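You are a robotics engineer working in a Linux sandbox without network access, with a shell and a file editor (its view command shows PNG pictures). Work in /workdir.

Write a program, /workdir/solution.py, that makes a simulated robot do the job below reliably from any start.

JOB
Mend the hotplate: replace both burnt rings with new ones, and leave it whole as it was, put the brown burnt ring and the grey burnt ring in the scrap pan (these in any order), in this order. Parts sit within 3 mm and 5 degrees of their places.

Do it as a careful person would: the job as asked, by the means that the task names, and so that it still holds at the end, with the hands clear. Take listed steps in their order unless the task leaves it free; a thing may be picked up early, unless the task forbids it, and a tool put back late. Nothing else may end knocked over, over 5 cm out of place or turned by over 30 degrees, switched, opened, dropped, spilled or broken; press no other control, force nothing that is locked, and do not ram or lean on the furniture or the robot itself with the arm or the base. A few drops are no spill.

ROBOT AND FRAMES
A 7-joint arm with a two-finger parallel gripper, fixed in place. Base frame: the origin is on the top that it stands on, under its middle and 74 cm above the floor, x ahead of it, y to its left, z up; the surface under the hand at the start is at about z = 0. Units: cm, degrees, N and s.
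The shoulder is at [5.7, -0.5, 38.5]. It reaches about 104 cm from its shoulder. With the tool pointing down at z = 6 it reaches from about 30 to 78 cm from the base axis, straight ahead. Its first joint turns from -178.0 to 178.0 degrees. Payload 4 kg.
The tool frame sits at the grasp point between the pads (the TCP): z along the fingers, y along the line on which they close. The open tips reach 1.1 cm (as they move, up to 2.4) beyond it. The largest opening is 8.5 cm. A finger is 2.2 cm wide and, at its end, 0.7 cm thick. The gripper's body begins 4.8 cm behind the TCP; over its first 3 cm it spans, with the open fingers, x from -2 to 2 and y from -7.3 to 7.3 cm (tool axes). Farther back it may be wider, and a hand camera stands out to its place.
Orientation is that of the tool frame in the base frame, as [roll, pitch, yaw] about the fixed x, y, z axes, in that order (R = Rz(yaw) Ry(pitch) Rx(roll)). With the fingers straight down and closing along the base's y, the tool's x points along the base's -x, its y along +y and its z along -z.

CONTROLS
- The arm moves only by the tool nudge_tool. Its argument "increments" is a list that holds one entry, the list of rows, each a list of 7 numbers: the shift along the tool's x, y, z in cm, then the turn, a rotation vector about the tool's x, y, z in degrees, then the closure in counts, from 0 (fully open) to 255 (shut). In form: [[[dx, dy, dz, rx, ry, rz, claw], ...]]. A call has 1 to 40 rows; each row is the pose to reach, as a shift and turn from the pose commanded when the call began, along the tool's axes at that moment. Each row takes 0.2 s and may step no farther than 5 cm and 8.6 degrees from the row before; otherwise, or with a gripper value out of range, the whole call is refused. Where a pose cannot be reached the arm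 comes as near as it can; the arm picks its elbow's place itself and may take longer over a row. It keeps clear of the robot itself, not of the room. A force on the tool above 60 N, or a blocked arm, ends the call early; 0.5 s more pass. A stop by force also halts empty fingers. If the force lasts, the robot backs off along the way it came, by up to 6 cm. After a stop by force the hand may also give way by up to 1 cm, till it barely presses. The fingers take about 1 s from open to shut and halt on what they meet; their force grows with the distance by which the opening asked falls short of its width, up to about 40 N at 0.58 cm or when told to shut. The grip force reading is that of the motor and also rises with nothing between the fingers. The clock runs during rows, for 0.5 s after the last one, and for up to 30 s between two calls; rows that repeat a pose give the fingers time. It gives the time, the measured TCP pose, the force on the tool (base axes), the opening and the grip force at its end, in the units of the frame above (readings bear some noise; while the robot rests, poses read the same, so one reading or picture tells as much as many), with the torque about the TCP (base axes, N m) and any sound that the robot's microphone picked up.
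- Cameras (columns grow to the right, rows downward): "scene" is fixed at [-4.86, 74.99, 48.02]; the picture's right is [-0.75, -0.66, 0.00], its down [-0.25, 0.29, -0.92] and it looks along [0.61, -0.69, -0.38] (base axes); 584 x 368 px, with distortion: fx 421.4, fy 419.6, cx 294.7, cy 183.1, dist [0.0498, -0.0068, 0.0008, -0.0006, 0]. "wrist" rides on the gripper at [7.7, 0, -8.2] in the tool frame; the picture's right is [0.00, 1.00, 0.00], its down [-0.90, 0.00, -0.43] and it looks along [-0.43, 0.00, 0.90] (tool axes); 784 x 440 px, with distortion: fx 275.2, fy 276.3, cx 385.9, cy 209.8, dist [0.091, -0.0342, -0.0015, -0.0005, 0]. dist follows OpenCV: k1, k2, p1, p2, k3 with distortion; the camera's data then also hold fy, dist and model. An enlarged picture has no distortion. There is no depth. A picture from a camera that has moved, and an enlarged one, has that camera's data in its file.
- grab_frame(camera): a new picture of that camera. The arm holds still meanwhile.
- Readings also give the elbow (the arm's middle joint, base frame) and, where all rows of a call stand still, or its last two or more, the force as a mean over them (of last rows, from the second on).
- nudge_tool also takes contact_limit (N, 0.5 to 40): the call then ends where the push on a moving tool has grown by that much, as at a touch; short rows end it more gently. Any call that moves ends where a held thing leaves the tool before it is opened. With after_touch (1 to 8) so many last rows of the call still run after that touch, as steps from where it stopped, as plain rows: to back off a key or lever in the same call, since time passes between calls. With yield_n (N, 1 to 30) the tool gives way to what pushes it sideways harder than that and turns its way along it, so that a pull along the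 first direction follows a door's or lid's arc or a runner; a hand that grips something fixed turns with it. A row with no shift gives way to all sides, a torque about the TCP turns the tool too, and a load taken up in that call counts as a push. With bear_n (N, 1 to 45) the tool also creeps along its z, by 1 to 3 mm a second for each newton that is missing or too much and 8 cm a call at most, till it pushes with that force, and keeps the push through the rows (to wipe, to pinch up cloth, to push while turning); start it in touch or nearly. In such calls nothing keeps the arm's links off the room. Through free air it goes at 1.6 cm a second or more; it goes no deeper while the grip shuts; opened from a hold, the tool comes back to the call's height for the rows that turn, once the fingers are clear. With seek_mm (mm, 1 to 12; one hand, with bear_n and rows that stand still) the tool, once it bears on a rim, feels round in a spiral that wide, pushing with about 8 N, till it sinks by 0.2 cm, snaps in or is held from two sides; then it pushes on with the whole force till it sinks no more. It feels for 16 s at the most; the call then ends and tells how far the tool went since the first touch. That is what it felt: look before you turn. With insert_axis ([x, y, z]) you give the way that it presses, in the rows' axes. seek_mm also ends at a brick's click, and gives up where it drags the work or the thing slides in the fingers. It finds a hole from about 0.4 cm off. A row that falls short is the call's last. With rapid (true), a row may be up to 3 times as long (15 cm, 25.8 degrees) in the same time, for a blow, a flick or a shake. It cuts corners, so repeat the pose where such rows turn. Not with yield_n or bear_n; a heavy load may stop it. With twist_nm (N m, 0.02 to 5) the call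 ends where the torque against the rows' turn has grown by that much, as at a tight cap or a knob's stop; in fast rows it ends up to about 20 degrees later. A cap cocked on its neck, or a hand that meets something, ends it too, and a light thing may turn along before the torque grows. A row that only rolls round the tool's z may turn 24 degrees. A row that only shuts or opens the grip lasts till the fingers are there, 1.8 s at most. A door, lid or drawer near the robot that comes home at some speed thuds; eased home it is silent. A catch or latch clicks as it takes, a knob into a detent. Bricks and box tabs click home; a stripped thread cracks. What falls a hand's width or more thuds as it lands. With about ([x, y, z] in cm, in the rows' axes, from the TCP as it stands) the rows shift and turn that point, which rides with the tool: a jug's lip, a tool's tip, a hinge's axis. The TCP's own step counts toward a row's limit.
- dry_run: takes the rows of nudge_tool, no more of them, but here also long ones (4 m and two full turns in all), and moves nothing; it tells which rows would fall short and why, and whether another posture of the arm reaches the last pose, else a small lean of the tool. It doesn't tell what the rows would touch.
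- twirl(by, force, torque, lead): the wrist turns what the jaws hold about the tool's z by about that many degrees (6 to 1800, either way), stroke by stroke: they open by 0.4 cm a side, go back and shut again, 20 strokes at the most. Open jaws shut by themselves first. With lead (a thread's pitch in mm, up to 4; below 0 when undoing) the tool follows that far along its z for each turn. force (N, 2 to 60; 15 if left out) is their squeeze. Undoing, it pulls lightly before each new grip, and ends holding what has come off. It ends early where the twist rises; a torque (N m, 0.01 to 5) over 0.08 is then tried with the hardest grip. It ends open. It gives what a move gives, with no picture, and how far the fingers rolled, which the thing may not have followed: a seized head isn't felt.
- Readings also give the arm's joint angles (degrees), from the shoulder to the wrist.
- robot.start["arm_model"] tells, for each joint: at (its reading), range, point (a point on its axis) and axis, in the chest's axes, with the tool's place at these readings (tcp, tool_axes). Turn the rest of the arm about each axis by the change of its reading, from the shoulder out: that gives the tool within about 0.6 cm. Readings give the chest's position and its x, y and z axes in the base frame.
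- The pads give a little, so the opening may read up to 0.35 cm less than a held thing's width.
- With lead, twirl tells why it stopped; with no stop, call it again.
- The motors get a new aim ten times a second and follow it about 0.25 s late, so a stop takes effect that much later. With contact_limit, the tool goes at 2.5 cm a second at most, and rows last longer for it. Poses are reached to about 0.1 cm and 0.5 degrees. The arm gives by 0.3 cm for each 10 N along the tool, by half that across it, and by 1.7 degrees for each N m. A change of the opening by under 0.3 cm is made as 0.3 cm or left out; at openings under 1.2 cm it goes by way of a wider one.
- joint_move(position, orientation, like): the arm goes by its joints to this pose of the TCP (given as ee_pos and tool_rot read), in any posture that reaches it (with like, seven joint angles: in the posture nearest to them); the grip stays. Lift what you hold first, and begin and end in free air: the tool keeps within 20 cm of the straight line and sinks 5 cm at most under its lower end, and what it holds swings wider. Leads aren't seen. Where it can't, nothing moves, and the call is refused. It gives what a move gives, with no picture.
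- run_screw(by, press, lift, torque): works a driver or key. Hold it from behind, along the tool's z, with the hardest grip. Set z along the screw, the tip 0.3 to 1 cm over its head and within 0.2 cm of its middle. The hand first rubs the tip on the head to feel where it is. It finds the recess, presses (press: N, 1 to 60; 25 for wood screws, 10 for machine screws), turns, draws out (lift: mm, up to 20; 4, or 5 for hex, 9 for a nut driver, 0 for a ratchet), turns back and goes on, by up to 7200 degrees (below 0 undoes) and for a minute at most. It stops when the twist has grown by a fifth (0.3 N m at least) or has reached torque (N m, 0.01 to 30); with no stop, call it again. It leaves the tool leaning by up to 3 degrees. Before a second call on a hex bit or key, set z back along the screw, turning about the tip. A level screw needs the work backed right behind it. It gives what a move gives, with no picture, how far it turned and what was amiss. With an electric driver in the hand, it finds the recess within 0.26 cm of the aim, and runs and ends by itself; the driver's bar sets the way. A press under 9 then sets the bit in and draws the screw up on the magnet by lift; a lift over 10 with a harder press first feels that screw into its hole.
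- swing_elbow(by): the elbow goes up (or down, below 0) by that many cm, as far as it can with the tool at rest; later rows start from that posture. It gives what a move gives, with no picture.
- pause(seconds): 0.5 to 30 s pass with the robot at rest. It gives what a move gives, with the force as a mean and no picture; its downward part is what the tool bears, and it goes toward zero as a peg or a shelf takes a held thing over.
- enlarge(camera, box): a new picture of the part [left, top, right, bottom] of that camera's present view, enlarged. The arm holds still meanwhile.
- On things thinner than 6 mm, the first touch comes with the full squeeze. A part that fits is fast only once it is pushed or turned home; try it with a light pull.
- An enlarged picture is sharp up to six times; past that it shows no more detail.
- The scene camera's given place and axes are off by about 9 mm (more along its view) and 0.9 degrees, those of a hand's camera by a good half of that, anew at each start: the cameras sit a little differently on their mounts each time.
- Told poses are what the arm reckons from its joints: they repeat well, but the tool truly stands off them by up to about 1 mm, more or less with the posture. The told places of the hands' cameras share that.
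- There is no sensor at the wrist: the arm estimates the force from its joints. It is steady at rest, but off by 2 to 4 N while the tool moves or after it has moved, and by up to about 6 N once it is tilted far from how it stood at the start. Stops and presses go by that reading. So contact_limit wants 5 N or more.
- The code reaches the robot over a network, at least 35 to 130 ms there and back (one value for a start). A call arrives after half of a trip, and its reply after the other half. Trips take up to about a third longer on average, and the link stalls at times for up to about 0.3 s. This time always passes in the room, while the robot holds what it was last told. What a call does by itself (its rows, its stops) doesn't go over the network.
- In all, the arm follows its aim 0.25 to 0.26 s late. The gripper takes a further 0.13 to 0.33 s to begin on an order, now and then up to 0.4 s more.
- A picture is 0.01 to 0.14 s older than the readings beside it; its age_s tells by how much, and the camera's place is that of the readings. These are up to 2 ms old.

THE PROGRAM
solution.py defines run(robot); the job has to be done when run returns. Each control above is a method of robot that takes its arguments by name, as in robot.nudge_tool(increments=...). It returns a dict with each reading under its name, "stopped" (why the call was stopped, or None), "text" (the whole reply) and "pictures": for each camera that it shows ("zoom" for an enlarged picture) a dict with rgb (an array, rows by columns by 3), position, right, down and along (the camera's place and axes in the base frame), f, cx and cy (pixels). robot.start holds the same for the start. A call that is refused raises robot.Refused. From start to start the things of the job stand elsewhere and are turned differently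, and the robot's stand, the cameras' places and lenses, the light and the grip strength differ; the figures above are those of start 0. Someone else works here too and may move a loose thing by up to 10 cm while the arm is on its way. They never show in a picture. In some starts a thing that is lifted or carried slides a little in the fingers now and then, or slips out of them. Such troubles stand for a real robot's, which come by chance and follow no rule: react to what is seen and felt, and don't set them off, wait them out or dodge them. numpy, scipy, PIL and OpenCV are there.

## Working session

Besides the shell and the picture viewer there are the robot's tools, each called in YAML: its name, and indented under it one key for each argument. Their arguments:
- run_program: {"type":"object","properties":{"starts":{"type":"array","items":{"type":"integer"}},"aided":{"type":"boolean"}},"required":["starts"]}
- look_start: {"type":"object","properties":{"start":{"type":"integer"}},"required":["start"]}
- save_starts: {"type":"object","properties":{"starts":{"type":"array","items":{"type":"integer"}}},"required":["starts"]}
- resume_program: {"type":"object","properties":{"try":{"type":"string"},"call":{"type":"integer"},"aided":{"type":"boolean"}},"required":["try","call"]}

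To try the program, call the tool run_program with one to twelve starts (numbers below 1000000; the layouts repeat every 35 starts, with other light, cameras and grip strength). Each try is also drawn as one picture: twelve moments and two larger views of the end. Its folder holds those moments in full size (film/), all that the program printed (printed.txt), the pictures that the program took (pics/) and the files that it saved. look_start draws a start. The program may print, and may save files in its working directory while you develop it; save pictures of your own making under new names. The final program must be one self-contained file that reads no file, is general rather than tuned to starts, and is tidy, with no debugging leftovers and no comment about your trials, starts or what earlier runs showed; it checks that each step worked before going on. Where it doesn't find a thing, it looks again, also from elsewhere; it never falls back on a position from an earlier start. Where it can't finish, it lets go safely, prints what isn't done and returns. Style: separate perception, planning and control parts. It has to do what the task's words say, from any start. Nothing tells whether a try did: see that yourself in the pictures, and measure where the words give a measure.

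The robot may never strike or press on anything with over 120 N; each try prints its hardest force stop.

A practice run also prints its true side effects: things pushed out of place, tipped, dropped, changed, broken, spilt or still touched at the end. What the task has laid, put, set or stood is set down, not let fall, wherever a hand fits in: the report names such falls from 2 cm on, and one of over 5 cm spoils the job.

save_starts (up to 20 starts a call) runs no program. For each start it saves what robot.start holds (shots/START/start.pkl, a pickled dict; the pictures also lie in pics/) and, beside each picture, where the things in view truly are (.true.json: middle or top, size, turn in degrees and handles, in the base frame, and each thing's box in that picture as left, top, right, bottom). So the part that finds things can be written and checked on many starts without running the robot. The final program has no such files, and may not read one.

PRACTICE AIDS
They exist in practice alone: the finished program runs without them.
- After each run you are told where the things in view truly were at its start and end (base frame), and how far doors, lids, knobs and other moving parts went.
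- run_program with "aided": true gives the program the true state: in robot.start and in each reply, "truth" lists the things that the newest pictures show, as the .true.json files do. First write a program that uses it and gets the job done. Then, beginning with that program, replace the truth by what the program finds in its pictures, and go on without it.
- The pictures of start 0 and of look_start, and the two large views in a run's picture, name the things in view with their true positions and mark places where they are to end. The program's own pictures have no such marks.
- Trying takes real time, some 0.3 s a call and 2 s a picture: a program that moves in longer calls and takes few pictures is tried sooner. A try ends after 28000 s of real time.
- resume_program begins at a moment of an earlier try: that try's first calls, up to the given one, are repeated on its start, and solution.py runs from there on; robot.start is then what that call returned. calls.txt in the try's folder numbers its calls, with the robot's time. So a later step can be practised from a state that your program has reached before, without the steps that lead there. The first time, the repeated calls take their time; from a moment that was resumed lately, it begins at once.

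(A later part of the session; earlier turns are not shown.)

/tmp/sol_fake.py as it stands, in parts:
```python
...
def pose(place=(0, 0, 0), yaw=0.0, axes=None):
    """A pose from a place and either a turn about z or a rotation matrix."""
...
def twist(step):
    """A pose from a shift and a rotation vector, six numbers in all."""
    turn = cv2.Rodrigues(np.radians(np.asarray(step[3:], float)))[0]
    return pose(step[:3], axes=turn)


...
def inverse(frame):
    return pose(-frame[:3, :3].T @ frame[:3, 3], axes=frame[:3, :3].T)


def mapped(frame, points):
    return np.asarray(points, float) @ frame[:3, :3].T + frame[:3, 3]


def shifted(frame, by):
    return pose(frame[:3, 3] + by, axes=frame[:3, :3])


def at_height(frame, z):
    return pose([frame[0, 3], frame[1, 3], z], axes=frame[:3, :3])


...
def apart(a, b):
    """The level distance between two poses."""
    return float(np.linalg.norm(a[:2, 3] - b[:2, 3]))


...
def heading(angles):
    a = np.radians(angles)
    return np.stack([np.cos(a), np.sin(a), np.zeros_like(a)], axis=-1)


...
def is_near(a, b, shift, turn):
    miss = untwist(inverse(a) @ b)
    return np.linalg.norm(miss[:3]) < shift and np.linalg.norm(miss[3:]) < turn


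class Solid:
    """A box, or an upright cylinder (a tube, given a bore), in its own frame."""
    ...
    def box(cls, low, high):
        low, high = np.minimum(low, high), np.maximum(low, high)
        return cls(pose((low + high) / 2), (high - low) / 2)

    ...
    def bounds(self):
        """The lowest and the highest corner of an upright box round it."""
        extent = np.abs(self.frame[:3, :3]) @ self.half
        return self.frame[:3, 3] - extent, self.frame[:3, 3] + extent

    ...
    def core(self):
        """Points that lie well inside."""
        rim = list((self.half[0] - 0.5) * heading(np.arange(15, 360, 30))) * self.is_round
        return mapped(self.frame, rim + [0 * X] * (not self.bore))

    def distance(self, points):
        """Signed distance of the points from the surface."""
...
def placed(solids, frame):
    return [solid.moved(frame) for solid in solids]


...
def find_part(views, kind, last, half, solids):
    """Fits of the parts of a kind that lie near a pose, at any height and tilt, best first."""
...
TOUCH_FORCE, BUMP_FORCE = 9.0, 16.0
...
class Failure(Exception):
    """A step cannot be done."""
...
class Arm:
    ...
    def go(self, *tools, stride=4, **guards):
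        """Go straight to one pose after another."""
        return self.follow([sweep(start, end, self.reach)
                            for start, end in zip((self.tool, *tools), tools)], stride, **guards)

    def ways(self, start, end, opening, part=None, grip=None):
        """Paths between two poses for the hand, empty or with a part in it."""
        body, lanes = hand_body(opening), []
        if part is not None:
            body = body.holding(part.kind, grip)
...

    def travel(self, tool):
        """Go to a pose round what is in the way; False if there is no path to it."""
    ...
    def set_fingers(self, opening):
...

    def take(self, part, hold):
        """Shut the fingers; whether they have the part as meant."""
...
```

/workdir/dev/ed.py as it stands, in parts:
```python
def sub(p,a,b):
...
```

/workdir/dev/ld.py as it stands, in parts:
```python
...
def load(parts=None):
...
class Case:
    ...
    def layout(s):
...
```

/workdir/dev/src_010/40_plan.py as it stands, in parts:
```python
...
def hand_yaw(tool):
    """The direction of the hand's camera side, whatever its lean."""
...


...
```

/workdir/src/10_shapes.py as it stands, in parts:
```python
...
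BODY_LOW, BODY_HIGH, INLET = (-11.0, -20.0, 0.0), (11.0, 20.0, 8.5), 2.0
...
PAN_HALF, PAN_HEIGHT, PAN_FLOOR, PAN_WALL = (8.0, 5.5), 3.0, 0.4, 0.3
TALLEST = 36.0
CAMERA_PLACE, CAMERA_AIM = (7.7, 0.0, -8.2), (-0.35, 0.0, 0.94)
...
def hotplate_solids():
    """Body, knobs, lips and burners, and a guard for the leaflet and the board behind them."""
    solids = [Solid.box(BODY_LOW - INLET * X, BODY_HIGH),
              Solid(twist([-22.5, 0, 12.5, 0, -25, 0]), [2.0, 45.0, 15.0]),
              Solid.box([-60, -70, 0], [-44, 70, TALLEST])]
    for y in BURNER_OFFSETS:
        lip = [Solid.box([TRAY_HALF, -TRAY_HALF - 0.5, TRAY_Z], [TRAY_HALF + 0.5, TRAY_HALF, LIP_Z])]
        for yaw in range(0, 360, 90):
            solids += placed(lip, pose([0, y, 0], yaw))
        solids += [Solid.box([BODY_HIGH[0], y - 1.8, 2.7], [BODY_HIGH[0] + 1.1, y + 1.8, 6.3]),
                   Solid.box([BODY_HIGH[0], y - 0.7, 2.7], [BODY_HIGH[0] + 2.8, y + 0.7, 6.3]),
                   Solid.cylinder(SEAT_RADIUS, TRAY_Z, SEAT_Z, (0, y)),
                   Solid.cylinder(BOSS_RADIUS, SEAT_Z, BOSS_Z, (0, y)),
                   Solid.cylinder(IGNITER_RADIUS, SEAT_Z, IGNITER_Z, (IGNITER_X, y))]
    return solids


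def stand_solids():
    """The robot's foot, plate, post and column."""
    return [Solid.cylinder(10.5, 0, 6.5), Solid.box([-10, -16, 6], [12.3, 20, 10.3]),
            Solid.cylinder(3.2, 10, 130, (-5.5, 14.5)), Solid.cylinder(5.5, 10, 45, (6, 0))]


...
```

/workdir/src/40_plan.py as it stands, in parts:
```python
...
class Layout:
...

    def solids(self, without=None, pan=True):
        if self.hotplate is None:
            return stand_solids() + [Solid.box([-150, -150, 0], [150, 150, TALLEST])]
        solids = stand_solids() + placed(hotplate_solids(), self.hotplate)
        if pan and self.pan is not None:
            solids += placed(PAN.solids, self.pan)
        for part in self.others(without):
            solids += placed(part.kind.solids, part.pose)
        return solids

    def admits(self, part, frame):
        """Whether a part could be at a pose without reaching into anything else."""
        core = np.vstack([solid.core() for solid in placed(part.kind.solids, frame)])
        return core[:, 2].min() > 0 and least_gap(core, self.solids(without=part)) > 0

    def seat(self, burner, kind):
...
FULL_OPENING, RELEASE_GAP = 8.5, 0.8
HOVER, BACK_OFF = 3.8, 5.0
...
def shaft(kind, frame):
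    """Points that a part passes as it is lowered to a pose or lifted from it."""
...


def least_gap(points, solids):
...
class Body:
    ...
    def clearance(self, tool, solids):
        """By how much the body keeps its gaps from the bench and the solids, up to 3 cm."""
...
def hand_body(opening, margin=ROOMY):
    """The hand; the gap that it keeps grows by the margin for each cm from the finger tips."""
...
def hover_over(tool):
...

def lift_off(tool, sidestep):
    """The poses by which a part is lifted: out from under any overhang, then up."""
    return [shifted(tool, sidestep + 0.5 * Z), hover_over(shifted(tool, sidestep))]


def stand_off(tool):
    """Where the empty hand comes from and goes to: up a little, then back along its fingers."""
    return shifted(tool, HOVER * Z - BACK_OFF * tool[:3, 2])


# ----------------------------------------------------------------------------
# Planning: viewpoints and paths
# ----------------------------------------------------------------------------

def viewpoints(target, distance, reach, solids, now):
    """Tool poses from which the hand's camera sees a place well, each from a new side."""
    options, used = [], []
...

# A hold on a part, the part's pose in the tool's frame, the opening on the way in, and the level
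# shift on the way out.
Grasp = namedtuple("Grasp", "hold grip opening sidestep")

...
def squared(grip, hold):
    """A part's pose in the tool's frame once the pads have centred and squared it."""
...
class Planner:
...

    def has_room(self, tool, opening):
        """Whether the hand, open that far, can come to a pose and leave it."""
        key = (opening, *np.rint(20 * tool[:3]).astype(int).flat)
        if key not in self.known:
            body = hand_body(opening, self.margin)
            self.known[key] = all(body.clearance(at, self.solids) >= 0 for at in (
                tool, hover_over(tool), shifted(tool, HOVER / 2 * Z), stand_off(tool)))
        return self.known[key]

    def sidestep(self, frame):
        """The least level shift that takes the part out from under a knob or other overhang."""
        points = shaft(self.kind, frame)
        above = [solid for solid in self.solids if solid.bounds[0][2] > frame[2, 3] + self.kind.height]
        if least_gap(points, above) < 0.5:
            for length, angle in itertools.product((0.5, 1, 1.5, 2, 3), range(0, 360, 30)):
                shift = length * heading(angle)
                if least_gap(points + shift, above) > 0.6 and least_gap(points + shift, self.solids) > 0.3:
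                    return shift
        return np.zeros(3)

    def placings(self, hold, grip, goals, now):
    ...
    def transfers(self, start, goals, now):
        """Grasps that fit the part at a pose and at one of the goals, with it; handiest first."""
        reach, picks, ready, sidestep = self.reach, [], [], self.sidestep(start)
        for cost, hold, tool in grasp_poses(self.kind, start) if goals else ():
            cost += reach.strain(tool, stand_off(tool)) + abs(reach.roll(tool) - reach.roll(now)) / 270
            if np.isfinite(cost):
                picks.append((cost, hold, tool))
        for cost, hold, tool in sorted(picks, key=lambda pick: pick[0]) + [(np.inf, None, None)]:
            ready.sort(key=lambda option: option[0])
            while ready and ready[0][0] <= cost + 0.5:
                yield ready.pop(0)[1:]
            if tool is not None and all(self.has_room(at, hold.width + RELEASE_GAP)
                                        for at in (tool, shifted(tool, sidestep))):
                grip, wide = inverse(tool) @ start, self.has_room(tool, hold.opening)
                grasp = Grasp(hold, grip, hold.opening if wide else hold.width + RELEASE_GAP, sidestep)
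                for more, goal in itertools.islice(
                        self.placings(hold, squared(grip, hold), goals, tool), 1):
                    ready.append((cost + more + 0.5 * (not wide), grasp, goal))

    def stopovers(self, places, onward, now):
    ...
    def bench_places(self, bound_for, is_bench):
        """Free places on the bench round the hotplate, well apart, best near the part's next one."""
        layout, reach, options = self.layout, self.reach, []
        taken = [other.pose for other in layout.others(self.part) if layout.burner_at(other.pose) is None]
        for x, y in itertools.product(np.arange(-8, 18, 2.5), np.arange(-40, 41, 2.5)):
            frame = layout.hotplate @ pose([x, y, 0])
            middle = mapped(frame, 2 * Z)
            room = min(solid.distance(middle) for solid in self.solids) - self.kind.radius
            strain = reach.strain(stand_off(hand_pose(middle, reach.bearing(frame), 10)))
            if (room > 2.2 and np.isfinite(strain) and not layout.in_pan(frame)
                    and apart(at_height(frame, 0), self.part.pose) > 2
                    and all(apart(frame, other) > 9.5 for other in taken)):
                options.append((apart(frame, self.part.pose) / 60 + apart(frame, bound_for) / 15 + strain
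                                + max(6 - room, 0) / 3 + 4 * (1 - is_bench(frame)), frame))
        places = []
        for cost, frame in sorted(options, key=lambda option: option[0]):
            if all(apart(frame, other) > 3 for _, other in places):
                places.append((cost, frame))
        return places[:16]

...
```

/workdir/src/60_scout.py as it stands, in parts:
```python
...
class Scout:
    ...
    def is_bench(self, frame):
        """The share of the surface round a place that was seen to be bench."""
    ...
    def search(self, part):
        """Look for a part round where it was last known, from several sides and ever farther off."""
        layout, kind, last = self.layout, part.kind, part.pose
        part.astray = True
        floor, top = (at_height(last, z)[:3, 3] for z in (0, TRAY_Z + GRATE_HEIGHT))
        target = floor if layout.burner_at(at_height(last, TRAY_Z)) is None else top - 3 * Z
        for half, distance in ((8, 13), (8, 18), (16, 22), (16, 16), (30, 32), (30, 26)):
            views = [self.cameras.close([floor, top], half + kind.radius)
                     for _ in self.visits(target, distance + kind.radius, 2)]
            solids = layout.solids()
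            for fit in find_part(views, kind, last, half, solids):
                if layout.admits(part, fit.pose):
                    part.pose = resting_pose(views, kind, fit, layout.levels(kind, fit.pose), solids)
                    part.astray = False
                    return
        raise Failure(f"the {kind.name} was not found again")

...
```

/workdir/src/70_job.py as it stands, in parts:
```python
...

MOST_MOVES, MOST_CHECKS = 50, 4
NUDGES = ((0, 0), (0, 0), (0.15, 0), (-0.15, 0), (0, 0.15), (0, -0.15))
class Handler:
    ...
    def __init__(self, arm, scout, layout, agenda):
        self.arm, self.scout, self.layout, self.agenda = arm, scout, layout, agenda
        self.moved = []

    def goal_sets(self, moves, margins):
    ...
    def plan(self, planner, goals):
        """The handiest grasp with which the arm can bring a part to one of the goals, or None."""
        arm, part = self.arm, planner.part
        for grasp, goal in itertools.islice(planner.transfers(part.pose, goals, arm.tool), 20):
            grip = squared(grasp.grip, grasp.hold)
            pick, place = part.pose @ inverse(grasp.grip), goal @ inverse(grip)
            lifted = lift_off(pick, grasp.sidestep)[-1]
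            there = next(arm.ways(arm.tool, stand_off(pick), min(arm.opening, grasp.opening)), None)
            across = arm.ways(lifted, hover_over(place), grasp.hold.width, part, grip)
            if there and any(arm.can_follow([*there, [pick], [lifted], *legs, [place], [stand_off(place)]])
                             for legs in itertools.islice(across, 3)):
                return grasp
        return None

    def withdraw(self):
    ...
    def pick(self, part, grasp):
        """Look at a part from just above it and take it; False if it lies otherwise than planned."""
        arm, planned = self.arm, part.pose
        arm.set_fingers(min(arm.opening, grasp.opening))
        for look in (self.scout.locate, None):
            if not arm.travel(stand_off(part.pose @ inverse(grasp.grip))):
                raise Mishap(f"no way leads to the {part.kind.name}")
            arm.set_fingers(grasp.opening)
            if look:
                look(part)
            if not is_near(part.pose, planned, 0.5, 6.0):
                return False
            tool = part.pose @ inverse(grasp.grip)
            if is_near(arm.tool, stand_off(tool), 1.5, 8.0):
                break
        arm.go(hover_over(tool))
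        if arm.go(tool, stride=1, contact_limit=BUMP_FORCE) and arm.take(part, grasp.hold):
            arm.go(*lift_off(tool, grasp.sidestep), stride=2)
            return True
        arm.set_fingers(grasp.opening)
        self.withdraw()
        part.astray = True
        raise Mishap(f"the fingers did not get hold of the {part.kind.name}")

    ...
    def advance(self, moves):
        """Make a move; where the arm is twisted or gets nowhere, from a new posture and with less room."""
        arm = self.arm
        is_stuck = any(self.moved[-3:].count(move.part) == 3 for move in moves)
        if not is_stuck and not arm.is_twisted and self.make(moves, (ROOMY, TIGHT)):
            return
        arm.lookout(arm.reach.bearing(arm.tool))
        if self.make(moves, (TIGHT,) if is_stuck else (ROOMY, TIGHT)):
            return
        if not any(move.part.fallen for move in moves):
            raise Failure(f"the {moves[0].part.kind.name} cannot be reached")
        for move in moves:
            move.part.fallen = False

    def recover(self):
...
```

```bash
cd /workdir; grep -E "^PLAN|PRINT|LOOK" /tmp/fake_15:2.txt | cut -c1-200; echo; grep -E "^PLAN|PRINT|LOOK" /tmp/fake_9:3.txt | cut -c1-200; echo; grep -hE "did not get hold" -A12 runs/01[4-8]*/log.txt | grep -E "SEARCH|FOUND" | cut -c1-150; cat /tmp/mc2.txt | wc -l; cat dev/tail.py
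```

```text
LOOKOUT 0 True
PLAN grate from (50.00 7.00 8.50 y90.0 t0.0) yaw 45 lean 0 roll 16 open 5.5 direct goal (30.00 7.00 9.40 y45.0 t0.0)
PLAN cap from (50.00 7.00 10.90 y90.0 t0.0) yaw 90 lean 0 roll 61 open 7.4 direct goal (53.80 2.00 8.50 y90.0 t0.0)
PLAN burnt ring from (50.00 7.00 9.90 y90.0 t0.0) yaw 90 lean 0 roll 61 open 7.0 bench goal (67.50 1.50 0.00 y90.0 t0.0)
PLAN new ring from (30.20 23.20 0.00 y-138.0 t0.0) yaw 72 lean -10 roll 4 open 7.0 direct goal (50.00 7.00 9.90 y90.0 t0.0) side [0. 1. 0.]
PLAN cap from (53.80 12.00 8.50 y90.0 t0.0) yaw 60 lean 0 roll 26 open 6.6 direct goal (50.00 7.00 10.90 y90.0 t0.0)
PLAN grate from (30.00 7.00 9.40 y135.0 t0.0) yaw 90 lean 0 roll 54 open 5.5 direct goal (50.00 7.00 8.50 y90.0 t0.0)
PLAN grate from (30.00 7.00 8.50 y90.0 t0.0) yaw 45 lean 0 roll 9 open 5.5 direct goal (50.00 7.00 9.40 y45.0 t0.0)
PLAN cap from (30.00 7.00 10.90 y90.0 t0.0) yaw -0 lean -20 roll -31 open 7.4 direct goal (33.80 2.00 8.50 y90.0 t0.0)
PLAN burnt ring from (30.00 7.00 9.90 y90.0 t0.0) yaw -45 lean -10 roll -71 open 7.0 bench goal (65.00 24.00 0.00 y90.0 t0.0)
PRINT the burnt ring slipped out of the fingers; trying again
PLAN new ring from (8.57 20.33 0.00 y-122.0 t0.0) none
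PLAN new ring from (8.57 20.33 0.00 y-122.0 t0.0) TIGHT none
LOOKOUT 21 True
PLAN new ring from (8.57 20.33 0.00 y-122.0 t0.0) none
PLAN new ring from (8.57 20.33 0.00 y-122.0 t0.0) TIGHT none
PRINT Stopped because the new ring cannot be reached. Not done: the new ring of burner 2 is not in its place; the cap of burner 2 is not in its place; the grate of burner 2 is not in its place; the bu

LOOKOUT 0 True
PLAN grate from (60.00 7.00 8.50 y90.0 t0.0) yaw 45 lean 0 roll 18 open 5.5 direct goal (40.00 7.00 9.40 y45.0 t0.0)
PLAN cap from (60.00 7.00 10.90 y90.0 t0.0) yaw 90 lean 0 roll 63 open 7.4 direct goal (63.80 2.00 8.50 y90.0 t0.0)
PLAN burnt ring from (60.00 7.00 9.90 y90.0 t0.0) yaw 45 lean 10 roll 22 open 7.0 bench goal (80.00 1.50 0.00 y90.0 t0.0) [0.7s]
PRINT the burnt ring slipped out of the fingers; trying again
PLAN new ring from (24.80 22.70 0.00 y-136.0 t0.0) yaw 74 lean 0 roll 4 open 7.0 direct goal (60.00 7.00 9.90 y90.0 t0.0)
PLAN cap from (63.80 12.00 8.50 y90.0 t0.0) yaw 60 lean 0 roll 28 open 6.6 direct goal (60.00 7.00 10.90 y90.0 t0.0)
PLAN grate from (40.00 7.00 9.40 y135.0 t0.0) yaw 90 lean 0 roll 58 open 5.5 direct goal (60.00 7.00 8.50 y90.0 t0.0)
PRINT the grate slipped out of the fingers; trying again
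PLAN grate from (57.97 6.37 9.40 y96.2 t0.0) yaw -39 lean 0 roll -66 open 5.5 direct goal (60.00 7.00 8.50 y90.0 t0.0)
PLAN grate from (40.00 7.00 8.50 y90.0 t0.0) yaw -45 lean 0 roll -77 open 5.5 direct goal (60.00 7.00 9.40 y45.0 t0.0)
PLAN cap from (40.00 7.00 10.90 y90.0 t0.0) yaw -0 lean 0 roll -32 open 7.4 direct goal (43.80 2.00 8.50 y90.0 t0.0)
PLAN burnt ring from (40.00 7.00 9.90 y90.0 t0.0) yaw 15 lean 10 roll -16 open 7.0 bench goal (72.50 24.00 0.00 y90.0 t0.0) [1.2s]
PLAN new ring from (14.53 7.11 0.00 y-34.0 t0.0) none [8.2s]
PLAN new ring from (14.53 7.11 0.00 y-34.0 t0.0) TIGHT none [10.6s]
LOOKOUT 19 True
PLAN new ring from (14.53 7.11 0.00 y-34.0 t0.0) none [6.9s]
PLAN new ring from (14.53 7.11 0.00 y-34.0 t0.0) TIGHT none [6.4s]
PRINT Stopped because the new ring cannot be reached. Not done: the new ring of burner 2 is not in its place; the cap of burner 2 is not in its place; the grate of burner 2 is not in its place; the bu

 SEARCH cap from (35.59 17.51 10.08 y165.3 t5.7)
 FOUND#311 cap (31.59 22.23 8.50 y165.3 t0.0) err(-0.11 0.03 -0.05 y2.3) true[31.7, 22.2, 9.3] t0 [5.2s]
 SEARCH burnt ring from (65.07 8.91 0.00 y59.9 t0.0)
 FOUND#302 burnt ring (59.68 14.92 0.00 y59.8 t0.0) err(0.08 0.02 0.00 y4.8) true[59.6, 14.9, 0.8] t0 [7.6s]
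 SEARCH burnt ring from (67.73 28.91 0.00 y89.9 t0.0)
 FOUND#287 burnt ring (58.96 28.66 0.00 y89.9 t0.0) err(0.06 0.06 0.00 y1.9) true[58.9, 28.6, 0.8] t0 [6.8s]
 SEARCH new ring from (20.38 26.20 0.00 y-15.4 t0.0)
 FOUND#203 new ring (13.23 27.66 0.00 y-15.4 t0.0) err(0.13 -0.04 0.00 y-0.4) true[13.1, 27.7, 0.8] t0 [4.7s]
 SEARCH new ring from (-9.62 23.14 0.00 y166.1 t0.0)
 FOUND#202 new ring (-2.86 22.63 0.00 y166.9 t0.0) err(0.04 -0.07 0.00 y-0.1) true[-2.9, 22.7, 0.8] t0 [5.1s]
 SEARCH burnt ring from (25.19 -34.17 0.00 y-134.9 t0.0)
 FOUND#300 burnt ring (28.98 -33.66 0.00 y-134.9 t0.0) err(0.08 -0.06 0.00 y25.1) true[28.9, -33.6, 0.8] t0 [8.5s]
 SEARCH burnt ring from (57.87 -30.81 0.00 y14.9 t0.0)
 FOUND#289 burnt ring (51.39 -35.76 0.00 y14.9 t0.0) err(0.09 -0.06 0.00 y-5.1) true[51.3, -35.7, 0.8] t0 [7.6s]
 SEARCH new ring from (21.66 26.15 0.00 y-13.8 t0.0)
 FOUND#212 new ring (31.41 27.27 0.00 y-15.8 t0.0) err(0.11 0.07 0.00 y0.2) true[31.3, 27.2, 0.8] t0 [5.0s]
 SEARCH burnt ring from (66.40 -36.02 0.00 y30.0 t0.0)
 FOUND#288 burnt ring (65.00 -42.82 0.00 y29.9 t0.0) err(-0.10 -0.02 0.00 y-2.1) true[65.1, -42.8, 0.8] t0 [7.4s]
 SEARCH burnt ring from (72.55 14.00 0.00 y75.0 t0.0)
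 SEARCH burnt ring from (75.13 29.11 0.00 y90.1 t0.0)
 FOUND#269 burnt ring (83.47 28.24 0.00 y90.1 t0.0) err(-0.03 0.14 0.00 y3.1) true[83.5, 28.1, 0.8] t0 [7.5s]
49


# ---- development wrapper -------------------------------------------------
import json as _js, time as _tm, traceback as _tb
_run = run
class _Spy:
    def __init__(s, robot, log):
        s._r, s.start, s.Refused, s.log, s.n, s.truth, s.rec = robot, robot.start, robot.Refused, log, 0, robot.start.get('truth') or [], []
        s.pics, s.known, s.held = 0, {}, lambda: None
    def watch(s):
        for t in s.truth:
            if 'knob' in t['name']:
                if abs(t['now']) > 1: s.log(f'   KNOB {t}')
                continue
            c = np.array(t.get('centre', t.get('top'))); old = s.known.setdefault(t['name'], [])
            h = s.held()
            if h is not None and h.kind.name.split()[-1] in t['name'] and np.linalg.norm(h.middle - c) < 1.5: continue
            if all(np.linalg.norm(c - o) > 0.3 for o in old):
                old.append(c); s.log(f"   TRUE#{s.n} {t['name']} {c.tolist()} y{t.get('yaw')} t{t.get('tilt')}")
    def __getattr__(s, name):
        def call(**kw):
            s.n += 1
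            try: r = getattr(s._r, name)(**kw)
            except s.Refused as e:
                s.log(f'  #{s.n} {name} REFUSED {str(e)[:300]}'); raise
            if r.get('pictures'): s.pics += 1
            if r.get('pictures') and r.get('truth') is not None: s.truth = r['truth']; s.watch()
            if name == 'dry_run':
                if 'would fall short' in r['text']: s.log(f"  #{s.n} dry short: {r['text'][:260]!r}")
            elif 'ee_pos' in r and name not in ('grab_frame', 'enlarge'):
                extra = {k: v for k, v in r.items() if 'joints allow' not in k and k not in ('mean force', 'stopped', 'text', 'clock', 'ee_pos', 'tool_rot', 'ft_force', 'moment', 'width', 'finger_force', 'joint angles', 'elbow', 'chest position', 'chest axes', 'pictures', 'truth')}
                J = lambda v, f='%.2f': ' '.join(f % x for x in v)
                s.log(f"  #{s.n} {name[0]}{len(kw.get('increments', [[]])[0])} t{r['clock']:.0f} {J(r['ee_pos'])} | {J(r['tool_rot'], '%.1f')} F {J(r['ft_force'], '%.0f')} w{r['width']} q {J(r['joint angles'], '%.0f')} {'STOP ' + r['stopped'].replace('the force on the tool changed by as much as was asked', 'touch')[11:(30 if 'as much as' in r['stopped'] else 200)] if r['stopped'] else ''} {extra or ''}")
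            return r
        return call
def _fmt(f): return '(%.2f %.2f %.2f y%.1f t%.1f)' % (*f[:3, 3], yaw_of(f), tilt_of(f))
def run(robot):
    out = open('log.txt', 'w')
    def log(t):
        if t: out.write(t + '\n'); out.flush()
    spy = _Spy(robot, log); G = globals(); saved = []
    NAMES = {'new ring': 'new flame ring', 'burnt ring': 'burnt ring', 'cap': 'burner cap', 'grate': 'pan grate'}
    def truth(part):
        c = [t for t in spy.truth if t['name'] == NAMES[part.kind.name]]
        if not c: return 'no truth'
        t = min(c, key=lambda t: np.linalg.norm(t['centre'] - part.middle))
        e = part.middle - t['centre']
        return 'err(%.2f %.2f %.2f y%.1f) true%s t%s' % (*e, wrap(yaw_of(part.pose) + 90 - t['yaw'], 90 if part.kind is GRATE else 360), t['centre'], t['tilt'])
    def hook(owner, name, after, before=None):
        f = owner[name] if isinstance(owner, dict) else getattr(owner, name)
        def g(*a, **k):
            if before: log(before(*a, **k))
            t = _tm.process_time(); r = f(*a, **k)
            t = _tm.process_time() - t; m = after and after(r, *a, **k)
            if m: log(m + (' [%.1fs]' % t) * (t > 0.6))
            return r
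        saved.append((owner, name, f))
        owner.__setitem__(name, g) if isinstance(owner, dict) else setattr(owner, name, g)
    last = {}; cases = open('cases.txt', 'w')
    def dump(**k): cases.write(_js.dumps(k, default=lambda o: o.round(4).tolist() if hasattr(o, 'tolist') else str(o)) + '\n'); cases.flush()
    def case(tag, s, p):
        last['case'] = dict(tag=tag, kind=p.kind.name, pose=p.pose, others=[(o.kind.name, o.pose) for o in s.layout.others(p)], pan=s.layout.pan, hotplate=s.layout.hotplate)
        return ''
    def shot(r, s, *a):
        spy.held = lambda: s.arm.held
        dump(n=spy.n, pic=spy.pics, tool=s.arm.tool, width=s.arm.width, mount=s.mount, truth=spy.truth, **last.pop('case', {})); return ''
    hook(Cameras, 'from_hand', shot)
    def keep(r, *a, **k): return '     fit %s s%.2f v%.2f' % (_fmt(r.pose), r.support, r.seen) if last.get('verbose') else ''
    hook(G, 'fit_shape', keep)
    def loud(tag):
        def before(s, p=None, *a, **k):
            last['verbose'] = True
            if tag == 'grip': last['grip'] = s.arm.grip; p = s.arm.held
            return case(tag, s, p) if p is not None else ''
        return before
    def quiet(f): return lambda *a, **k: last.update(verbose=False) or f(*a, **k)
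    hook(Scout, 'see', quiet(lambda r, s, p, *a, **k: f' SEE#{spy.n} {p.kind.name} {r} {_fmt(p.pose)} {truth(p)}'), loud('see'))
    hook(Scout, 'search', lambda r, s, p: f' FOUND#{spy.n} {p.kind.name} {_fmt(p.pose)} {truth(p)}', lambda s, p: case('search', s, p) or f' SEARCH {p.kind.name} from {_fmt(p.pose)}')
    hook(Scout, 'inspect', lambda r, s: ' INSPECTED ' + ' '.join(p.kind.name + _fmt(p.pose) for p in s.layout.parts))
    hook(Scout, 'see_grip', quiet(lambda r, s: f' GRIP#{spy.n} {s.arm.held.kind.name} change {untwist(last["grip"] @ inverse(s.arm.grip)).round(2) * -1} {truth(s.arm.held)}'), loud('grip'))
    hook(Scout, 'measure_hotplate', lambda r, s, g: f'HOTPLATE {r} guess {_fmt(g)} -> {r and _fmt(s.layout.hotplate)} mount {untwist(s.cameras.mount).round(2)}')
    hook(Scout, 'find_loose_things', lambda r, s: f'LOOSE pan {_fmt(s.layout.pan)} rings {[_fmt(p.pose) for p in s.layout.of(NEW_RING)]}')
    hook(Scout, 'see_pan', quiet(lambda r, s, *a, **k: f' PAN#{spy.n} {r} {_fmt(s.layout.pan)} {[(t["top"], t["yaw"]) for t in spy.truth if t["name"] == "scrap"]}'), loud('pan'))
    def planned(r, s, pl, goals):
        if not goals: return ''
        p = pl.part; head = f'PLAN {p.kind.name} from {_fmt(p.pose)}' + ' TIGHT' * (pl.margin < ROOMY)
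        bench = s.layout.burner_at(goals[0][1]) is None and not s.layout.in_pan(goals[0][1])
        if r is None: return '' if bench else head + ' none'
        a = p.pose @ inverse(r.grip)
        return head + ' yaw %.0f lean %.0f roll %.0f open %.1f %s goal %s' % (hand_yaw(a), np.degrees(np.arcsin(a[2, 0])), s.arm.reach.roll(a), r.opening, 'bench' if bench else 'direct', _fmt(goals[0][1])) + f' side {r.sidestep.round(1)}' * bool(r.sidestep.any())
    hook(Arm, 'lookout', lambda r, s, b: f'LOOKOUT {b:.0f} {r}')
    hook(Handler, 'plan', planned)
    hook(Handler, 'put', lambda r, s, g: '' if r else ' PUT FAILED')
    import builtins
    G['print'] = lambda *a: (log('PRINT ' + ' '.join(map(str, a))), builtins.print(*a))
    try: _run(spy)
    except Exception:
        log(_tb.format_exc()); builtins.print('CRASH', _tb.format_exc()[-400:])
    finally:
        for owner, name, f in saved: owner.__setitem__(name, f) if isinstance(owner, dict) else setattr(owner, name, f)
        log('END cpu %.0f' % _tm.process_time())
```

```bash
cd /workdir; cp -r src /tmp/src_v018; grep -h " side " runs/01[4-8]*/log.txt | cut -c1-170; grep -B14 -A14 "PLAN.*open [12]\." runs/018_start33/log.txt | cut -c1-190; cat dev/ed.py; cat dev/sum.py; python3 -c "
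import pickle;d=pickle.load(open('shots/0/start.pkl','rb'));print(d['arm_model']['range'])"
```

```text
PLAN new ring from (30.23 23.13 0.00 y-138.1 t0.0) yaw 87 lean -10 roll 17 open 7.0 direct goal (49.98 7.01 9.90 y90.0 t0.0) side [0. 1. 0.]
PLAN new ring from (40.93 27.93 0.00 y-1.7 t0.0) yaw 43 lean -20 roll -16 open 6.0 direct goal (60.09 11.98 9.90 y90.0 t0.0) side [0.8 1.3 0. ]
PLAN new ring from (41.08 27.99 0.00 y-95.7 t0.0) yaw 99 lean -20 roll 30 open 7.0 direct goal (60.09 11.98 9.90 y90.0 t0.0) side [1.3 0.7 0. ]
PLAN new ring from (39.12 33.17 0.00 y33.1 t0.0) yaw 63 lean -20 roll -5 open 7.0 direct goal (60.02 17.04 9.90 y89.9 t0.0) side [0. 1. 0.]
  #54 n8 t76 60.09 16.98 13.10 | -179.8 -0.2 74.8 F 0 -0 -0 w7.43 q -2 58 -39 78 39 57 31  
  #55 n1 t78 60.07 16.97 13.10 | -179.8 -0.2 74.8 F 0 -0 -0 w5.75 q -2 58 -39 78 39 57 31  
  #56 n7 t80 60.16 16.99 16.97 | 179.9 0.4 74.8 F 0 -0 -1 w5.75 q -2 55 -40 77 37 61 32  
  #58 n6 t82 63.80 21.91 14.46 | -179.9 -0.7 89.8 F 0 -1 -1 w5.75 q 3 63 -42 64 40 66 46  
     fit (63.87 21.96 12.30 y105.0 t0.4) s0.88 v0.92
 GRIP#59 cap change [ 0.  0. -0. -0. -0. -0.] err(-0.00 0.06 0.01 y-0.0) true[63.8, 21.9, 13.0] t0
  #60 n1 t83 63.94 22.01 14.51 | 179.9 0.0 89.8 F -1 -1 -1 w5.75 q 4 63 -41 64 40 66 46  
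  #61 n9 t86 63.96 21.96 10.69 | -180.0 0.0 89.7 F -1 -2 4 w5.75 q 3 67 -41 64 43 63 44  
  #62 n1 t87 63.93 21.96 10.70 | -180.0 0.0 89.7 F -1 -1 2 w6.68 q 3 67 -41 65 43 63 44  
  #63 n9 t89 63.95 21.83 19.28 | 179.9 -0.1 89.7 F -0 1 -1 w6.68 q 3 60 -43 62 39 71 47  
   TRUE#64 burner cap [63.9, 21.9, 9.3] y-165.0 t0
     fit (64.04 21.94 8.52 y105.0 t1.3) s1.00 v1.00
     fit (64.05 21.95 8.50 y105.0 t0.0) s1.00 v1.00
 SEE#64 cap True (64.05 21.95 8.50 y105.0 t0.0) err(0.15 0.05 -0.05 y-0.0) true[63.9, 21.9, 9.3] t0
PLAN burnt ring from (60.11 16.96 9.90 y90.0 t0.0) yaw 135 lean -10 roll 91 open 2.6 bench goal (75.11 26.45 0.00 y90.0 t0.0) [5.3s]
  #66 n1 t97 63.93 21.83 19.23 | -180.0 0.0 89.7 F -0 1 -1 w2.69 q 3 60 -43 62 39 71 47  
  #68 n11 t100 60.74 19.22 22.03 | 179.8 9.9 135.1 F 2 -1 1 w2.69 q 0 54 -49 77 52 70 79  
     fit (60.08 16.99 9.86 y90.0 t0.9) s1.00 v1.00
     fit (60.07 16.98 9.90 y90.0 t0.0) s0.99 v1.00
 SEE#69 burnt ring True (60.07 16.98 9.90 y90.0 t0.0) err(0.07 -0.02 0.00 y-0.0) true[60.0, 17.0, 10.7] t0
  #70 n5 t102 61.27 18.56 17.06 | -179.9 9.9 135.0 F -0 0 1 w2.69 q -0 58 -48 78 55 65 76  
  #71 n8 t104 61.32 18.60 13.25 | -179.9 9.9 135.1 F -0 -1 2 w2.69 q 1 61 -45 79 57 61 74  
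  #72 n1 t105 61.27 18.60 13.30 | -179.9 9.8 135.0 F -1 -2 2 w1.41 q 1 61 -45 80 57 61 74  
  #73 n6 t107 61.27 18.64 17.00 | 179.9 10.3 135.0 F 1 -1 -0 w1.41 q 0 57 -47 79 55 64 76  
  #75 n16 t111 75.89 28.24 7.18 | -179.9 9.9 150.2 F 0 -1 -2 w1.41 q 20 85 -44 20 54 76 115  
     fit (75.15 26.44 3.89 y105.2 t0.5) s0.97 v0.76
 GRIP#76 burnt ring change [ 0. -0. -0. -0. -0. -0.] err(-0.05 0.05 -0.02 y-1.8) true[75.2, 26.3, 4.6] t0
  #77 n1 t112 75.81 28.45 7.20 | -179.9 9.9 149.7 F 2 0 -2 w1.41 q 20 85 -44 20 53 76 114  
  #78 n9 t114 75.94 28.28 3.43 | 179.9 9.5 150.1 F -0 1 3 w1.41 q 20 89 -47 18 57 74 115  
--
  #234 n8 t352 40.09 17.00 15.59 | 179.9 0.3 -45.2 F 2 -1 3 w3.15 q 22 33 -5 118 5 30 -77  
  #235 n1 t353 40.09 17.01 15.60 | -180.0 0.4 -45.2 F 2 -1 0 w4.03 q 22 33 -6 118 5 30 -76  
  #236 n9 t356 40.07 17.00 24.24 | -180.0 0.4 -45.2 F 0 0 -0 w4.03 q 21 23 -7 113 3 45 -75  
     fit (40.16 16.96 8.50 y89.7 t0.2) s0.98 v0.91
     fit (40.17 16.94 8.50 y89.7 t0.0) s0.98 v0.91
 SEE#237 grate True (40.17 16.94 8.50 y89.7 t0.0) err(0.07 -0.06 -0.05 y-0.3) true[40.1, 17.0, 11.3] t0
  #239 n9 t358 57.89 19.31 23.47 | 179.9 -15.3 -45.1 F -0 -0 3 w4.03 q 30 39 4 85 16 52 -82  
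  #242 n13 t362 56.99 16.08 23.52 | 180.0 -15.3 14.7 F -0 -0 3 w4.03 q 4 34 -21 100 23 35 -23  
  #245 n10 t365 36.94 16.15 23.46 | -180.0 -14.7 14.7 F 1 0 1 w4.03 q 16 14 -18 132 24 22 -40  
  #248 n14 t368 39.30 13.83 23.47 | -180.0 -15.3 74.5 F -1 -0 -1 w4.03 q -31 29 -57 124 23 32 36  
 INSPECTED burnt ring(75.31 26.38 0.00 y105.0 t0.0) cap(60.21 16.90 10.90 y90.0 t0.0) grate(60.22 16.88 8.50 y90.0 t0.0) burnt ring(67.74 34.06 0.00 y90.0 t0.0) cap(40.15 16.92 10.90 y90.0 t
  #251 n17 t373 80.70 11.73 22.40 | 180.0 -29.8 44.5 F -0 -1 1 w4.03 q -15 63 -42 56 22 46 32  
     fit (86.73 17.48 0.00 y5.4 t0.0) s0.79 v1.00
 PAN#253 True (86.73 17.48 0.00 y5.4 t0.0) [([86.6, 17.5, 0.4], -175.0)]
PLAN burnt ring from (75.31 26.38 0.00 y105.0 t0.0) yaw -30 lean 10 roll -75 open 2.6 direct goal (82.25 17.06 0.40 y5.4 t0.0)
  #255 n1 t375 80.66 11.77 22.44 | 179.9 -29.9 44.6 F -1 -1 1 w2.65 q -15 62 -42 57 22 46 32  
  #257 n16 t379 75.24 28.70 11.54 | 179.9 -10.2 -29.7 F 1 -0 2 w2.65 q 25 77 -6 24 14 73 -59  
     fit (75.34 26.33 0.05 y105.0 t1.5) s0.98 v1.00
     fit (75.31 26.33 0.00 y105.0 t0.0) s0.98 v1.00
 SEE#258 burnt ring True (75.31 26.33 0.00 y105.0 t0.0) err(0.11 -0.07 0.00 y-2.0) true[75.2, 26.4, 0.8] t0
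  #259 n5 t381 76.06 28.19 6.74 | 179.8 -9.6 -30.2 F -0 -0 1 w2.65 q 24 83 -5 19 14 73 -58  
  #260 n8 t383 76.09 28.17 2.81 | -179.7 -10.1 -30.3 F 2 -0 1 w2.65 q 24 86 -5 20 14 69 -59  
  #261 n1 t384 76.10 28.21 2.89 | -179.6 -10.0 -30.3 F 2 0 1 w1.45 q 24 86 -5 20 14 69 -59  
  #262 n6 t386 76.09 28.25 6.59 | 179.9 -10.0 -29.7 F -1 0 -1 w1.45 q 24 83 -5 20 14 72 -58  
  #264 n13 t390 81.29 18.79 7.17 | -180.0 -10.2 19.9 F 1 -0 -1 w1.45 q 11 82 -16 22 15 67 3  
     fit (82.39 17.02 4.43 y155.1 t0.9) s0.95 v0.76
 GRIP#265 burnt ring change [ 0. -0. -0. -0. -0. -0.] err(-0.07 0.00 -0.01 y-4.9) true[82.3, 17.0, 5.1] t1
     fit (86.81 17.49 0.00 y5.5 t0.0) s0.91 v0.66
 PAN#266 True (86.81 17.49 0.00 y5.5 t0.0) [([86.6, 17.5, 0.4], -175.0)]
def sub(p,a,b):
    p='/workdir/'+p; s=open(p).read(); assert s.count(a)==1,(p,a,s.count(a)); open(p,'w').write(s.replace(a,b))
import sys,glob,re
for pat in sys.argv[1:]:
  for d in sorted(glob.glob(f'/workdir/runs/{pat}*'),key=lambda d:(d.split('_')[0],int(d.split('start')[-1].split('_')[0]))):
    T=open(d+'/log.txt').read().splitlines(); out=[]; worst=0
    for l in T:
        w=l.split()
        e=re.search(r'err\((\S+) (\S+) (\S+) y(\S+)\)',l); e=e and list(map(float,e.groups()))
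        big=e and (max(map(abs,e[:3]))>0.28 or (('new ring' in l or 'grate' in l) and abs(e[3])>2.2))
        E=' e'+','.join('%.1f'%x for x in e) if big else ''
        if l.startswith('PLAN'): out.append(w[1][0]+('-NONE' if ' none' in l else w[w.index('lean')+1]+'w'*(float(w[w.index('open')+1])<3)+'_'*('bench' in l)+'T'*('TIGHT' in l)+'S'*(' side ' in l)))
        elif l.startswith('LOOKOUT') and out: out.append('L'+'F'*('False' in l))
        elif 'slipped' in l: out.append('*')
        elif l.startswith('PRINT The hot'): out.append('OK')
        elif l.startswith(('PRINT','Trace',' PUT F')) or 'Error' in l or 'KNOB' in l or 'REFUSED' in l: out.append('['+l[:110]+']')
        elif l.startswith((' SEE',' PAN')) and (' False ' in l or big): out.append('{'+w[0]+' F'*(' False ' in l)+E+'}')
        elif l.startswith(' FOUND'): out.append('{'+w[0][5:]+' found'+E+'}')
        elif l.startswith(' GRIP') and (big or re.search(r'0\.[1-9]',l.split(']')[0])): out.append('{'+w[0]+E+'}')
        elif l.startswith('HOTPLATE False'): out.append('{hotF}')
        elif 'STOP' in l and 'left the' not in l and 'touch' not in l and 'the force on the' not in l: out.append('<'+w[0]+l.split('STOP')[1][:40]+'>')
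    print(d.split('/')[-1],*out)
[[-175.0, 175.0], [-126.0, 126.0], [-175.0, 175.0], [2.0, 145.0], [-175.0, 175.0], [-117.0, 117.0], [-175.0, 175.0]]
```

```bash
cd /workdir; python3 - <<'E'
import sys; sys.path.insert(0,'dev')
from ed import sub
# ---- backdrop
sub('src/10_shapes.py','''    """Body, knobs, lips and burners, and a guard for the leaflet and the board behind them."""
    solids = [Solid.box(BODY_LOW - INLET * X, BODY_HIGH),
              Solid(twist([-22.5, 0, 12.5, 0, -25, 0]), [2.0, 45.0, 15.0]),
              Solid.box([-60, -70, 0], [-44, 70, TALLEST])]
''','''    """Body, knobs, lips and burners."""
    solids = [Solid.box(BODY_LOW - INLET * X, BODY_HIGH)]
''')
sub('src/10_shapes.py','''def stand_solids():''','''def backdrop_solids(foot):
    """Guards for the leaflet that leans behind the hotplate, with its foot at that x, and the board."""
    return [Solid(twist([foot - 8, 0, 12.5, 0, -25, 0]), [2.0, 45.0, 15.0]),
            Solid.box([-60, -70, 0], [-44, 70, TALLEST])]


def stand_solids():''')
sub('src/10_shapes.py','TALLEST = 36.0','TALLEST, LEAFLET_FOOT = 36.0, -14.5')
sub('src/40_plan.py','''    def solids(self, without=None, pan=True):
        if self.hotplate is None:
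            return stand_solids() + [Solid.box([-150, -150, 0], [150, 150, TALLEST])]
        solids = stand_solids() + placed(hotplate_solids(), self.hotplate)
''','''    def backdrop(self):
        """What may stand behind the hotplate: close by, unless a part lies there on the bench."""
        rears = [mapped(inverse(self.hotplate), part.middle)[0] - part.kind.radius - 1
                 for part in self.parts if part.pose[2, 3] < HOVER + 1]
        return placed(backdrop_solids(min([LEAFLET_FOOT] + rears)), self.hotplate)

    def solids(self, without=None, pan=True, backdrop=True):
        if self.hotplate is None:
            return stand_solids() + [Solid.box([-150, -150, 0], [150, 150, TALLEST])]
        solids = stand_solids() + placed(hotplate_solids(), self.hotplate) + self.backdrop() * backdrop
''')
sub('src/40_plan.py','''        return core[:, 2].min() > 0 and least_gap(core, self.solids(without=part)) > 0
''','''        solids = self.solids(without=part, backdrop=bool(frame[2, 3] > PAN_HEIGHT / 2))
        return core[:, 2].min() > 0 and least_gap(core, solids) > 0
''')
sub('src/60_scout.py','''            solids = layout.solids()
            for fit in find_part(''','''            solids = layout.solids(backdrop=False)
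            for fit in find_part(''')
# ---- slide in
sub('src/40_plan.py','''def lift_off(tool, sidestep):
    """The poses by which a part is lifted: out from under any overhang, then up."""
    return [shifted(tool, sidestep + 0.5 * Z), hover_over(shifted(tool, sidestep))]


def stand_off(tool):
    """Where the empty hand comes from and goes to: up a little, then back along its fingers."""
    return shifted(tool, HOVER * Z - BACK_OFF * tool[:3, 2])
''','''def stand_off(tool):
    """Where the empty hand comes from and goes to: up a little, then back along its fingers."""
    return shifted(tool, HOVER * Z - BACK_OFF * tool[:3, 2])


def way_in(frame, grasp):
    """The tool's poses on the way to a part: standing off, hovering, beside any overhang, at the part."""
    tool = frame @ inverse(grasp.grip)
    beside = shifted(tool, grasp.sidestep)
    return stand_off(beside), hover_over(beside), shifted(beside, 0.4 * Z), tool
''')
sub('src/40_plan.py','''# A hold on a part, the part's pose in the tool's frame, the opening on the way in, and the level
# shift on the way out.
''','''# A hold on a part, the part's pose in the tool's frame, the opening on the way in, and the level
# shift by which the hand keeps clear of an overhang on its way in and out.
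''')
sub('src/40_plan.py','''    def has_room(self, tool, opening):
        """Whether the hand, open that far, can come to a pose and leave it."""
        key = (opening, *np.rint(20 * tool[:3]).astype(int).flat)
        if key not in self.known:
            body = hand_body(opening, self.margin)
            self.known[key] = all(body.clearance(at, self.solids) >= 0 for at in (
                tool, hover_over(tool), shifted(tool, HOVER / 2 * Z), stand_off(tool)))
        return self.known[key]

    def sidestep(self, frame):
        """The least level shift that takes the part out from under a knob or other overhang."""
        points = shaft(self.kind, frame)
        above = [solid for solid in self.solids if solid.bounds[0][2] > frame[2, 3] + self.kind.height]
        if least_gap(points, above) < 0.5:
            for length, angle in itertools.product((0.5, 1, 1.5, 2, 3), range(0, 360, 30)):
                shift = length * heading(angle)
                if least_gap(points + shift, above) > 0.6 and least_gap(points + shift, self.solids) > 0.3:
                    return shift
        return np.zeros(3)
''','''    def fits(self, tool, opening):
        key = (opening, *np.rint(20 * tool[:3]).astype(int).flat)
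        if key not in self.known:
            self.known[key] = hand_body(opening, self.margin).clearance(tool, self.solids) >= 0
        return self.known[key]

    def has_room(self, tool, opening, sidestep=0 * X):
        """Whether the hand, open that far, can come to a pose and leave it."""
        beside = shifted(tool, sidestep)
        return all(self.fits(at, opening) for at in (
            tool, hover_over(beside), shifted(beside, HOVER / 2 * Z), stand_off(beside), beside))

    def sidesteps(self, frame, hold, tool):
        """Level shifts along the pads, least first, after which the part is free to be lifted.

        Only a part on the bench can be slid out from under a knob or other overhang.
        """
        if frame[2, 3] > PAN_FLOOR / 2:
            yield 0 * X
            return
        points = shaft(self.kind, frame)
        near = [solid for solid in self.solids if solid.distance(points[::7]).min() < 7]
        above = [solid for solid in near if solid.bounds[0][2] > self.kind.height]
        for length in (0,) if hold.offset else (0, -1, 1, -2, 2, -3.5, 3.5, -5, 5):
            shift = length * heading(hand_yaw(tool))
            if least_gap(points + shift, above) > 0.5 and (not length or min(
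                    least_gap(points + part * shift, near) for part in (0.5, 1)) > 0.1):
                yield shift

    def grasp(self, frame, hold, tool):
        """How to get at the part with the tool in that pose; None where there is no room."""
        narrow = hold.width + RELEASE_GAP
        for sidestep in self.sidesteps(frame, hold, tool) if self.fits(tool, narrow) else ():
            if self.has_room(tool, narrow, sidestep):
                opening = hold.opening if self.has_room(tool, hold.opening, sidestep) else narrow
                return Grasp(hold, inverse(tool) @ frame, opening, sidestep)
        return None
''')
sub('src/40_plan.py','''        reach, picks, ready, sidestep = self.reach, [], [], self.sidestep(start)
''','''        reach, picks, ready = self.reach, [], []
''')
sub('src/40_plan.py','''            if tool is not None and all(self.has_room(at, hold.width + RELEASE_GAP)
                                        for at in (tool, shifted(tool, sidestep))):
                grip, wide = inverse(tool) @ start, self.has_room(tool, hold.opening)
                grasp = Grasp(hold, grip, hold.opening if wide else hold.width + RELEASE_GAP, sidestep)
                for more, goal in itertools.islice(
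                        self.placings(hold, squared(grip, hold), goals, tool), 1):
                    ready.append((cost + more + 0.5 * (not wide), grasp, goal))
''','''            grasp = hold and self.grasp(start, hold, tool)
            if grasp:
                cost += 0.5 * (grasp.opening < hold.opening) + 0.5 * np.linalg.norm(grasp.sidestep)
                placings = self.placings(hold, squared(grasp.grip, hold), goals, tool)
                ready += [(cost + more, grasp, goal) for more, goal in itertools.islice(placings, 1)]
''')
sub('src/40_plan.py','''                options.append((apart(frame, self.part.pose) / 60 + apart(frame, bound_for) / 15 + strain
                                + max(6 - room, 0) / 3 + 4 * (1 - is_bench(frame)), frame))
''','''                way = apart(frame, self.part.pose) / 60 + apart(frame, bound_for) / 20
                cramp = max(6 - room, 0) / 2 + max(-x, 0) / 6
                options.append((way + cramp + strain + 4 * (1 - is_bench(frame)), frame))
''')
sub('src/70_job.py','''            pick, place = part.pose @ inverse(grasp.grip), goal @ inverse(grip)
            lifted = lift_off(pick, grasp.sidestep)[-1]
            there = next(arm.ways(arm.tool, stand_off(pick), min(arm.opening, grasp.opening)), None)
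''','''            (off, lifted, _, pick), place = way_in(part.pose, grasp), goal @ inverse(grip)
            there = next(arm.ways(arm.tool, off, min(arm.opening, grasp.opening)), None)
''')
sub('src/70_job.py','''            if not arm.travel(stand_off(part.pose @ inverse(grasp.grip))):
''','''            if not arm.travel(way_in(part.pose, grasp)[0]):
''')
sub('src/70_job.py','''            tool = part.pose @ inverse(grasp.grip)
            if is_near(arm.tool, stand_off(tool), 1.5, 8.0):
                break
        arm.go(hover_over(tool))
        if arm.go(tool, stride=1, contact_limit=BUMP_FORCE) and arm.take(part, grasp.hold):
            arm.go(*lift_off(tool, grasp.sidestep), stride=2)
            return True
        arm.set_fingers(grasp.opening)
        self.withdraw()
''','''            off, over, beside, tool = way_in(part.pose, grasp)
            if is_near(arm.tool, off, 1.5, 8.0):
                break
        arm.go(over)
        if arm.go(beside, tool, stride=1, contact_limit=BUMP_FORCE) and arm.take(part, grasp.hold):
            arm.go(beside, over, stride=2)
            return True
        arm.set_fingers(grasp.opening)
        arm.go(at_height(beside, arm.tool[2, 3] + 0.4), over, off, stride=3)
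''')
# ---- second look before giving up
sub('src/70_job.py','MOST_MOVES, MOST_CHECKS = 50, 4','MOST_MOVES, MOST_CHECKS, MOST_DEAD_ENDS = 50, 4, 2')
sub('src/70_job.py','''        self.moved = []
''','''        self.moved, self.dead_ends = [], 0
''')
sub('src/70_job.py','''        if not any(move.part.fallen for move in moves):
            raise Failure(f"the {moves[0].part.kind.name} cannot be reached")
        for move in moves:
            move.part.fallen = False
''','''        self.dead_ends += 1
        for move in moves:
            move.part.astray, move.part.fallen = True, False
        trouble = Failure if self.dead_ends > MOST_DEAD_ENDS else Mishap
        raise trouble(f"the {moves[0].part.kind.name} cannot be reached")
''')
E
grep -n "lift_off\|sidestep" src/*.py dev/tail.py | cut -c1-150
```

```text
src/40_plan.py:228:    beside = shifted(tool, grasp.sidestep)
src/40_plan.py:317:Grasp = namedtuple("Grasp", "hold grip opening sidestep")
src/40_plan.py:371:    def has_room(self, tool, opening, sidestep=0 * X):
src/40_plan.py:373:        beside = shifted(tool, sidestep)
src/40_plan.py:377:    def sidesteps(self, frame, hold, tool):
src/40_plan.py:397:        for sidestep in self.sidesteps(frame, hold, tool) if self.fits(tool, narrow) else ():
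src/40_plan.py:398:            if self.has_room(tool, narrow, sidestep):
src/40_plan.py:399:                opening = hold.opening if self.has_room(tool, hold.opening, sidestep) else narrow
src/40_plan.py:400:                return Grasp(hold, inverse(tool) @ frame, opening, sidestep)
src/40_plan.py:428:                cost += 0.5 * (grasp.opening < hold.opening) + 0.5 * np.linalg.norm(grasp.sidestep)
dev/tail.py:90:        return head + ' yaw %.0f lean %.0f roll %.0f open %.1f %s goal %s' % (hand_yaw(a), np.degrees(np.arcsin(a[2, 0])), s.arm.reach.
```

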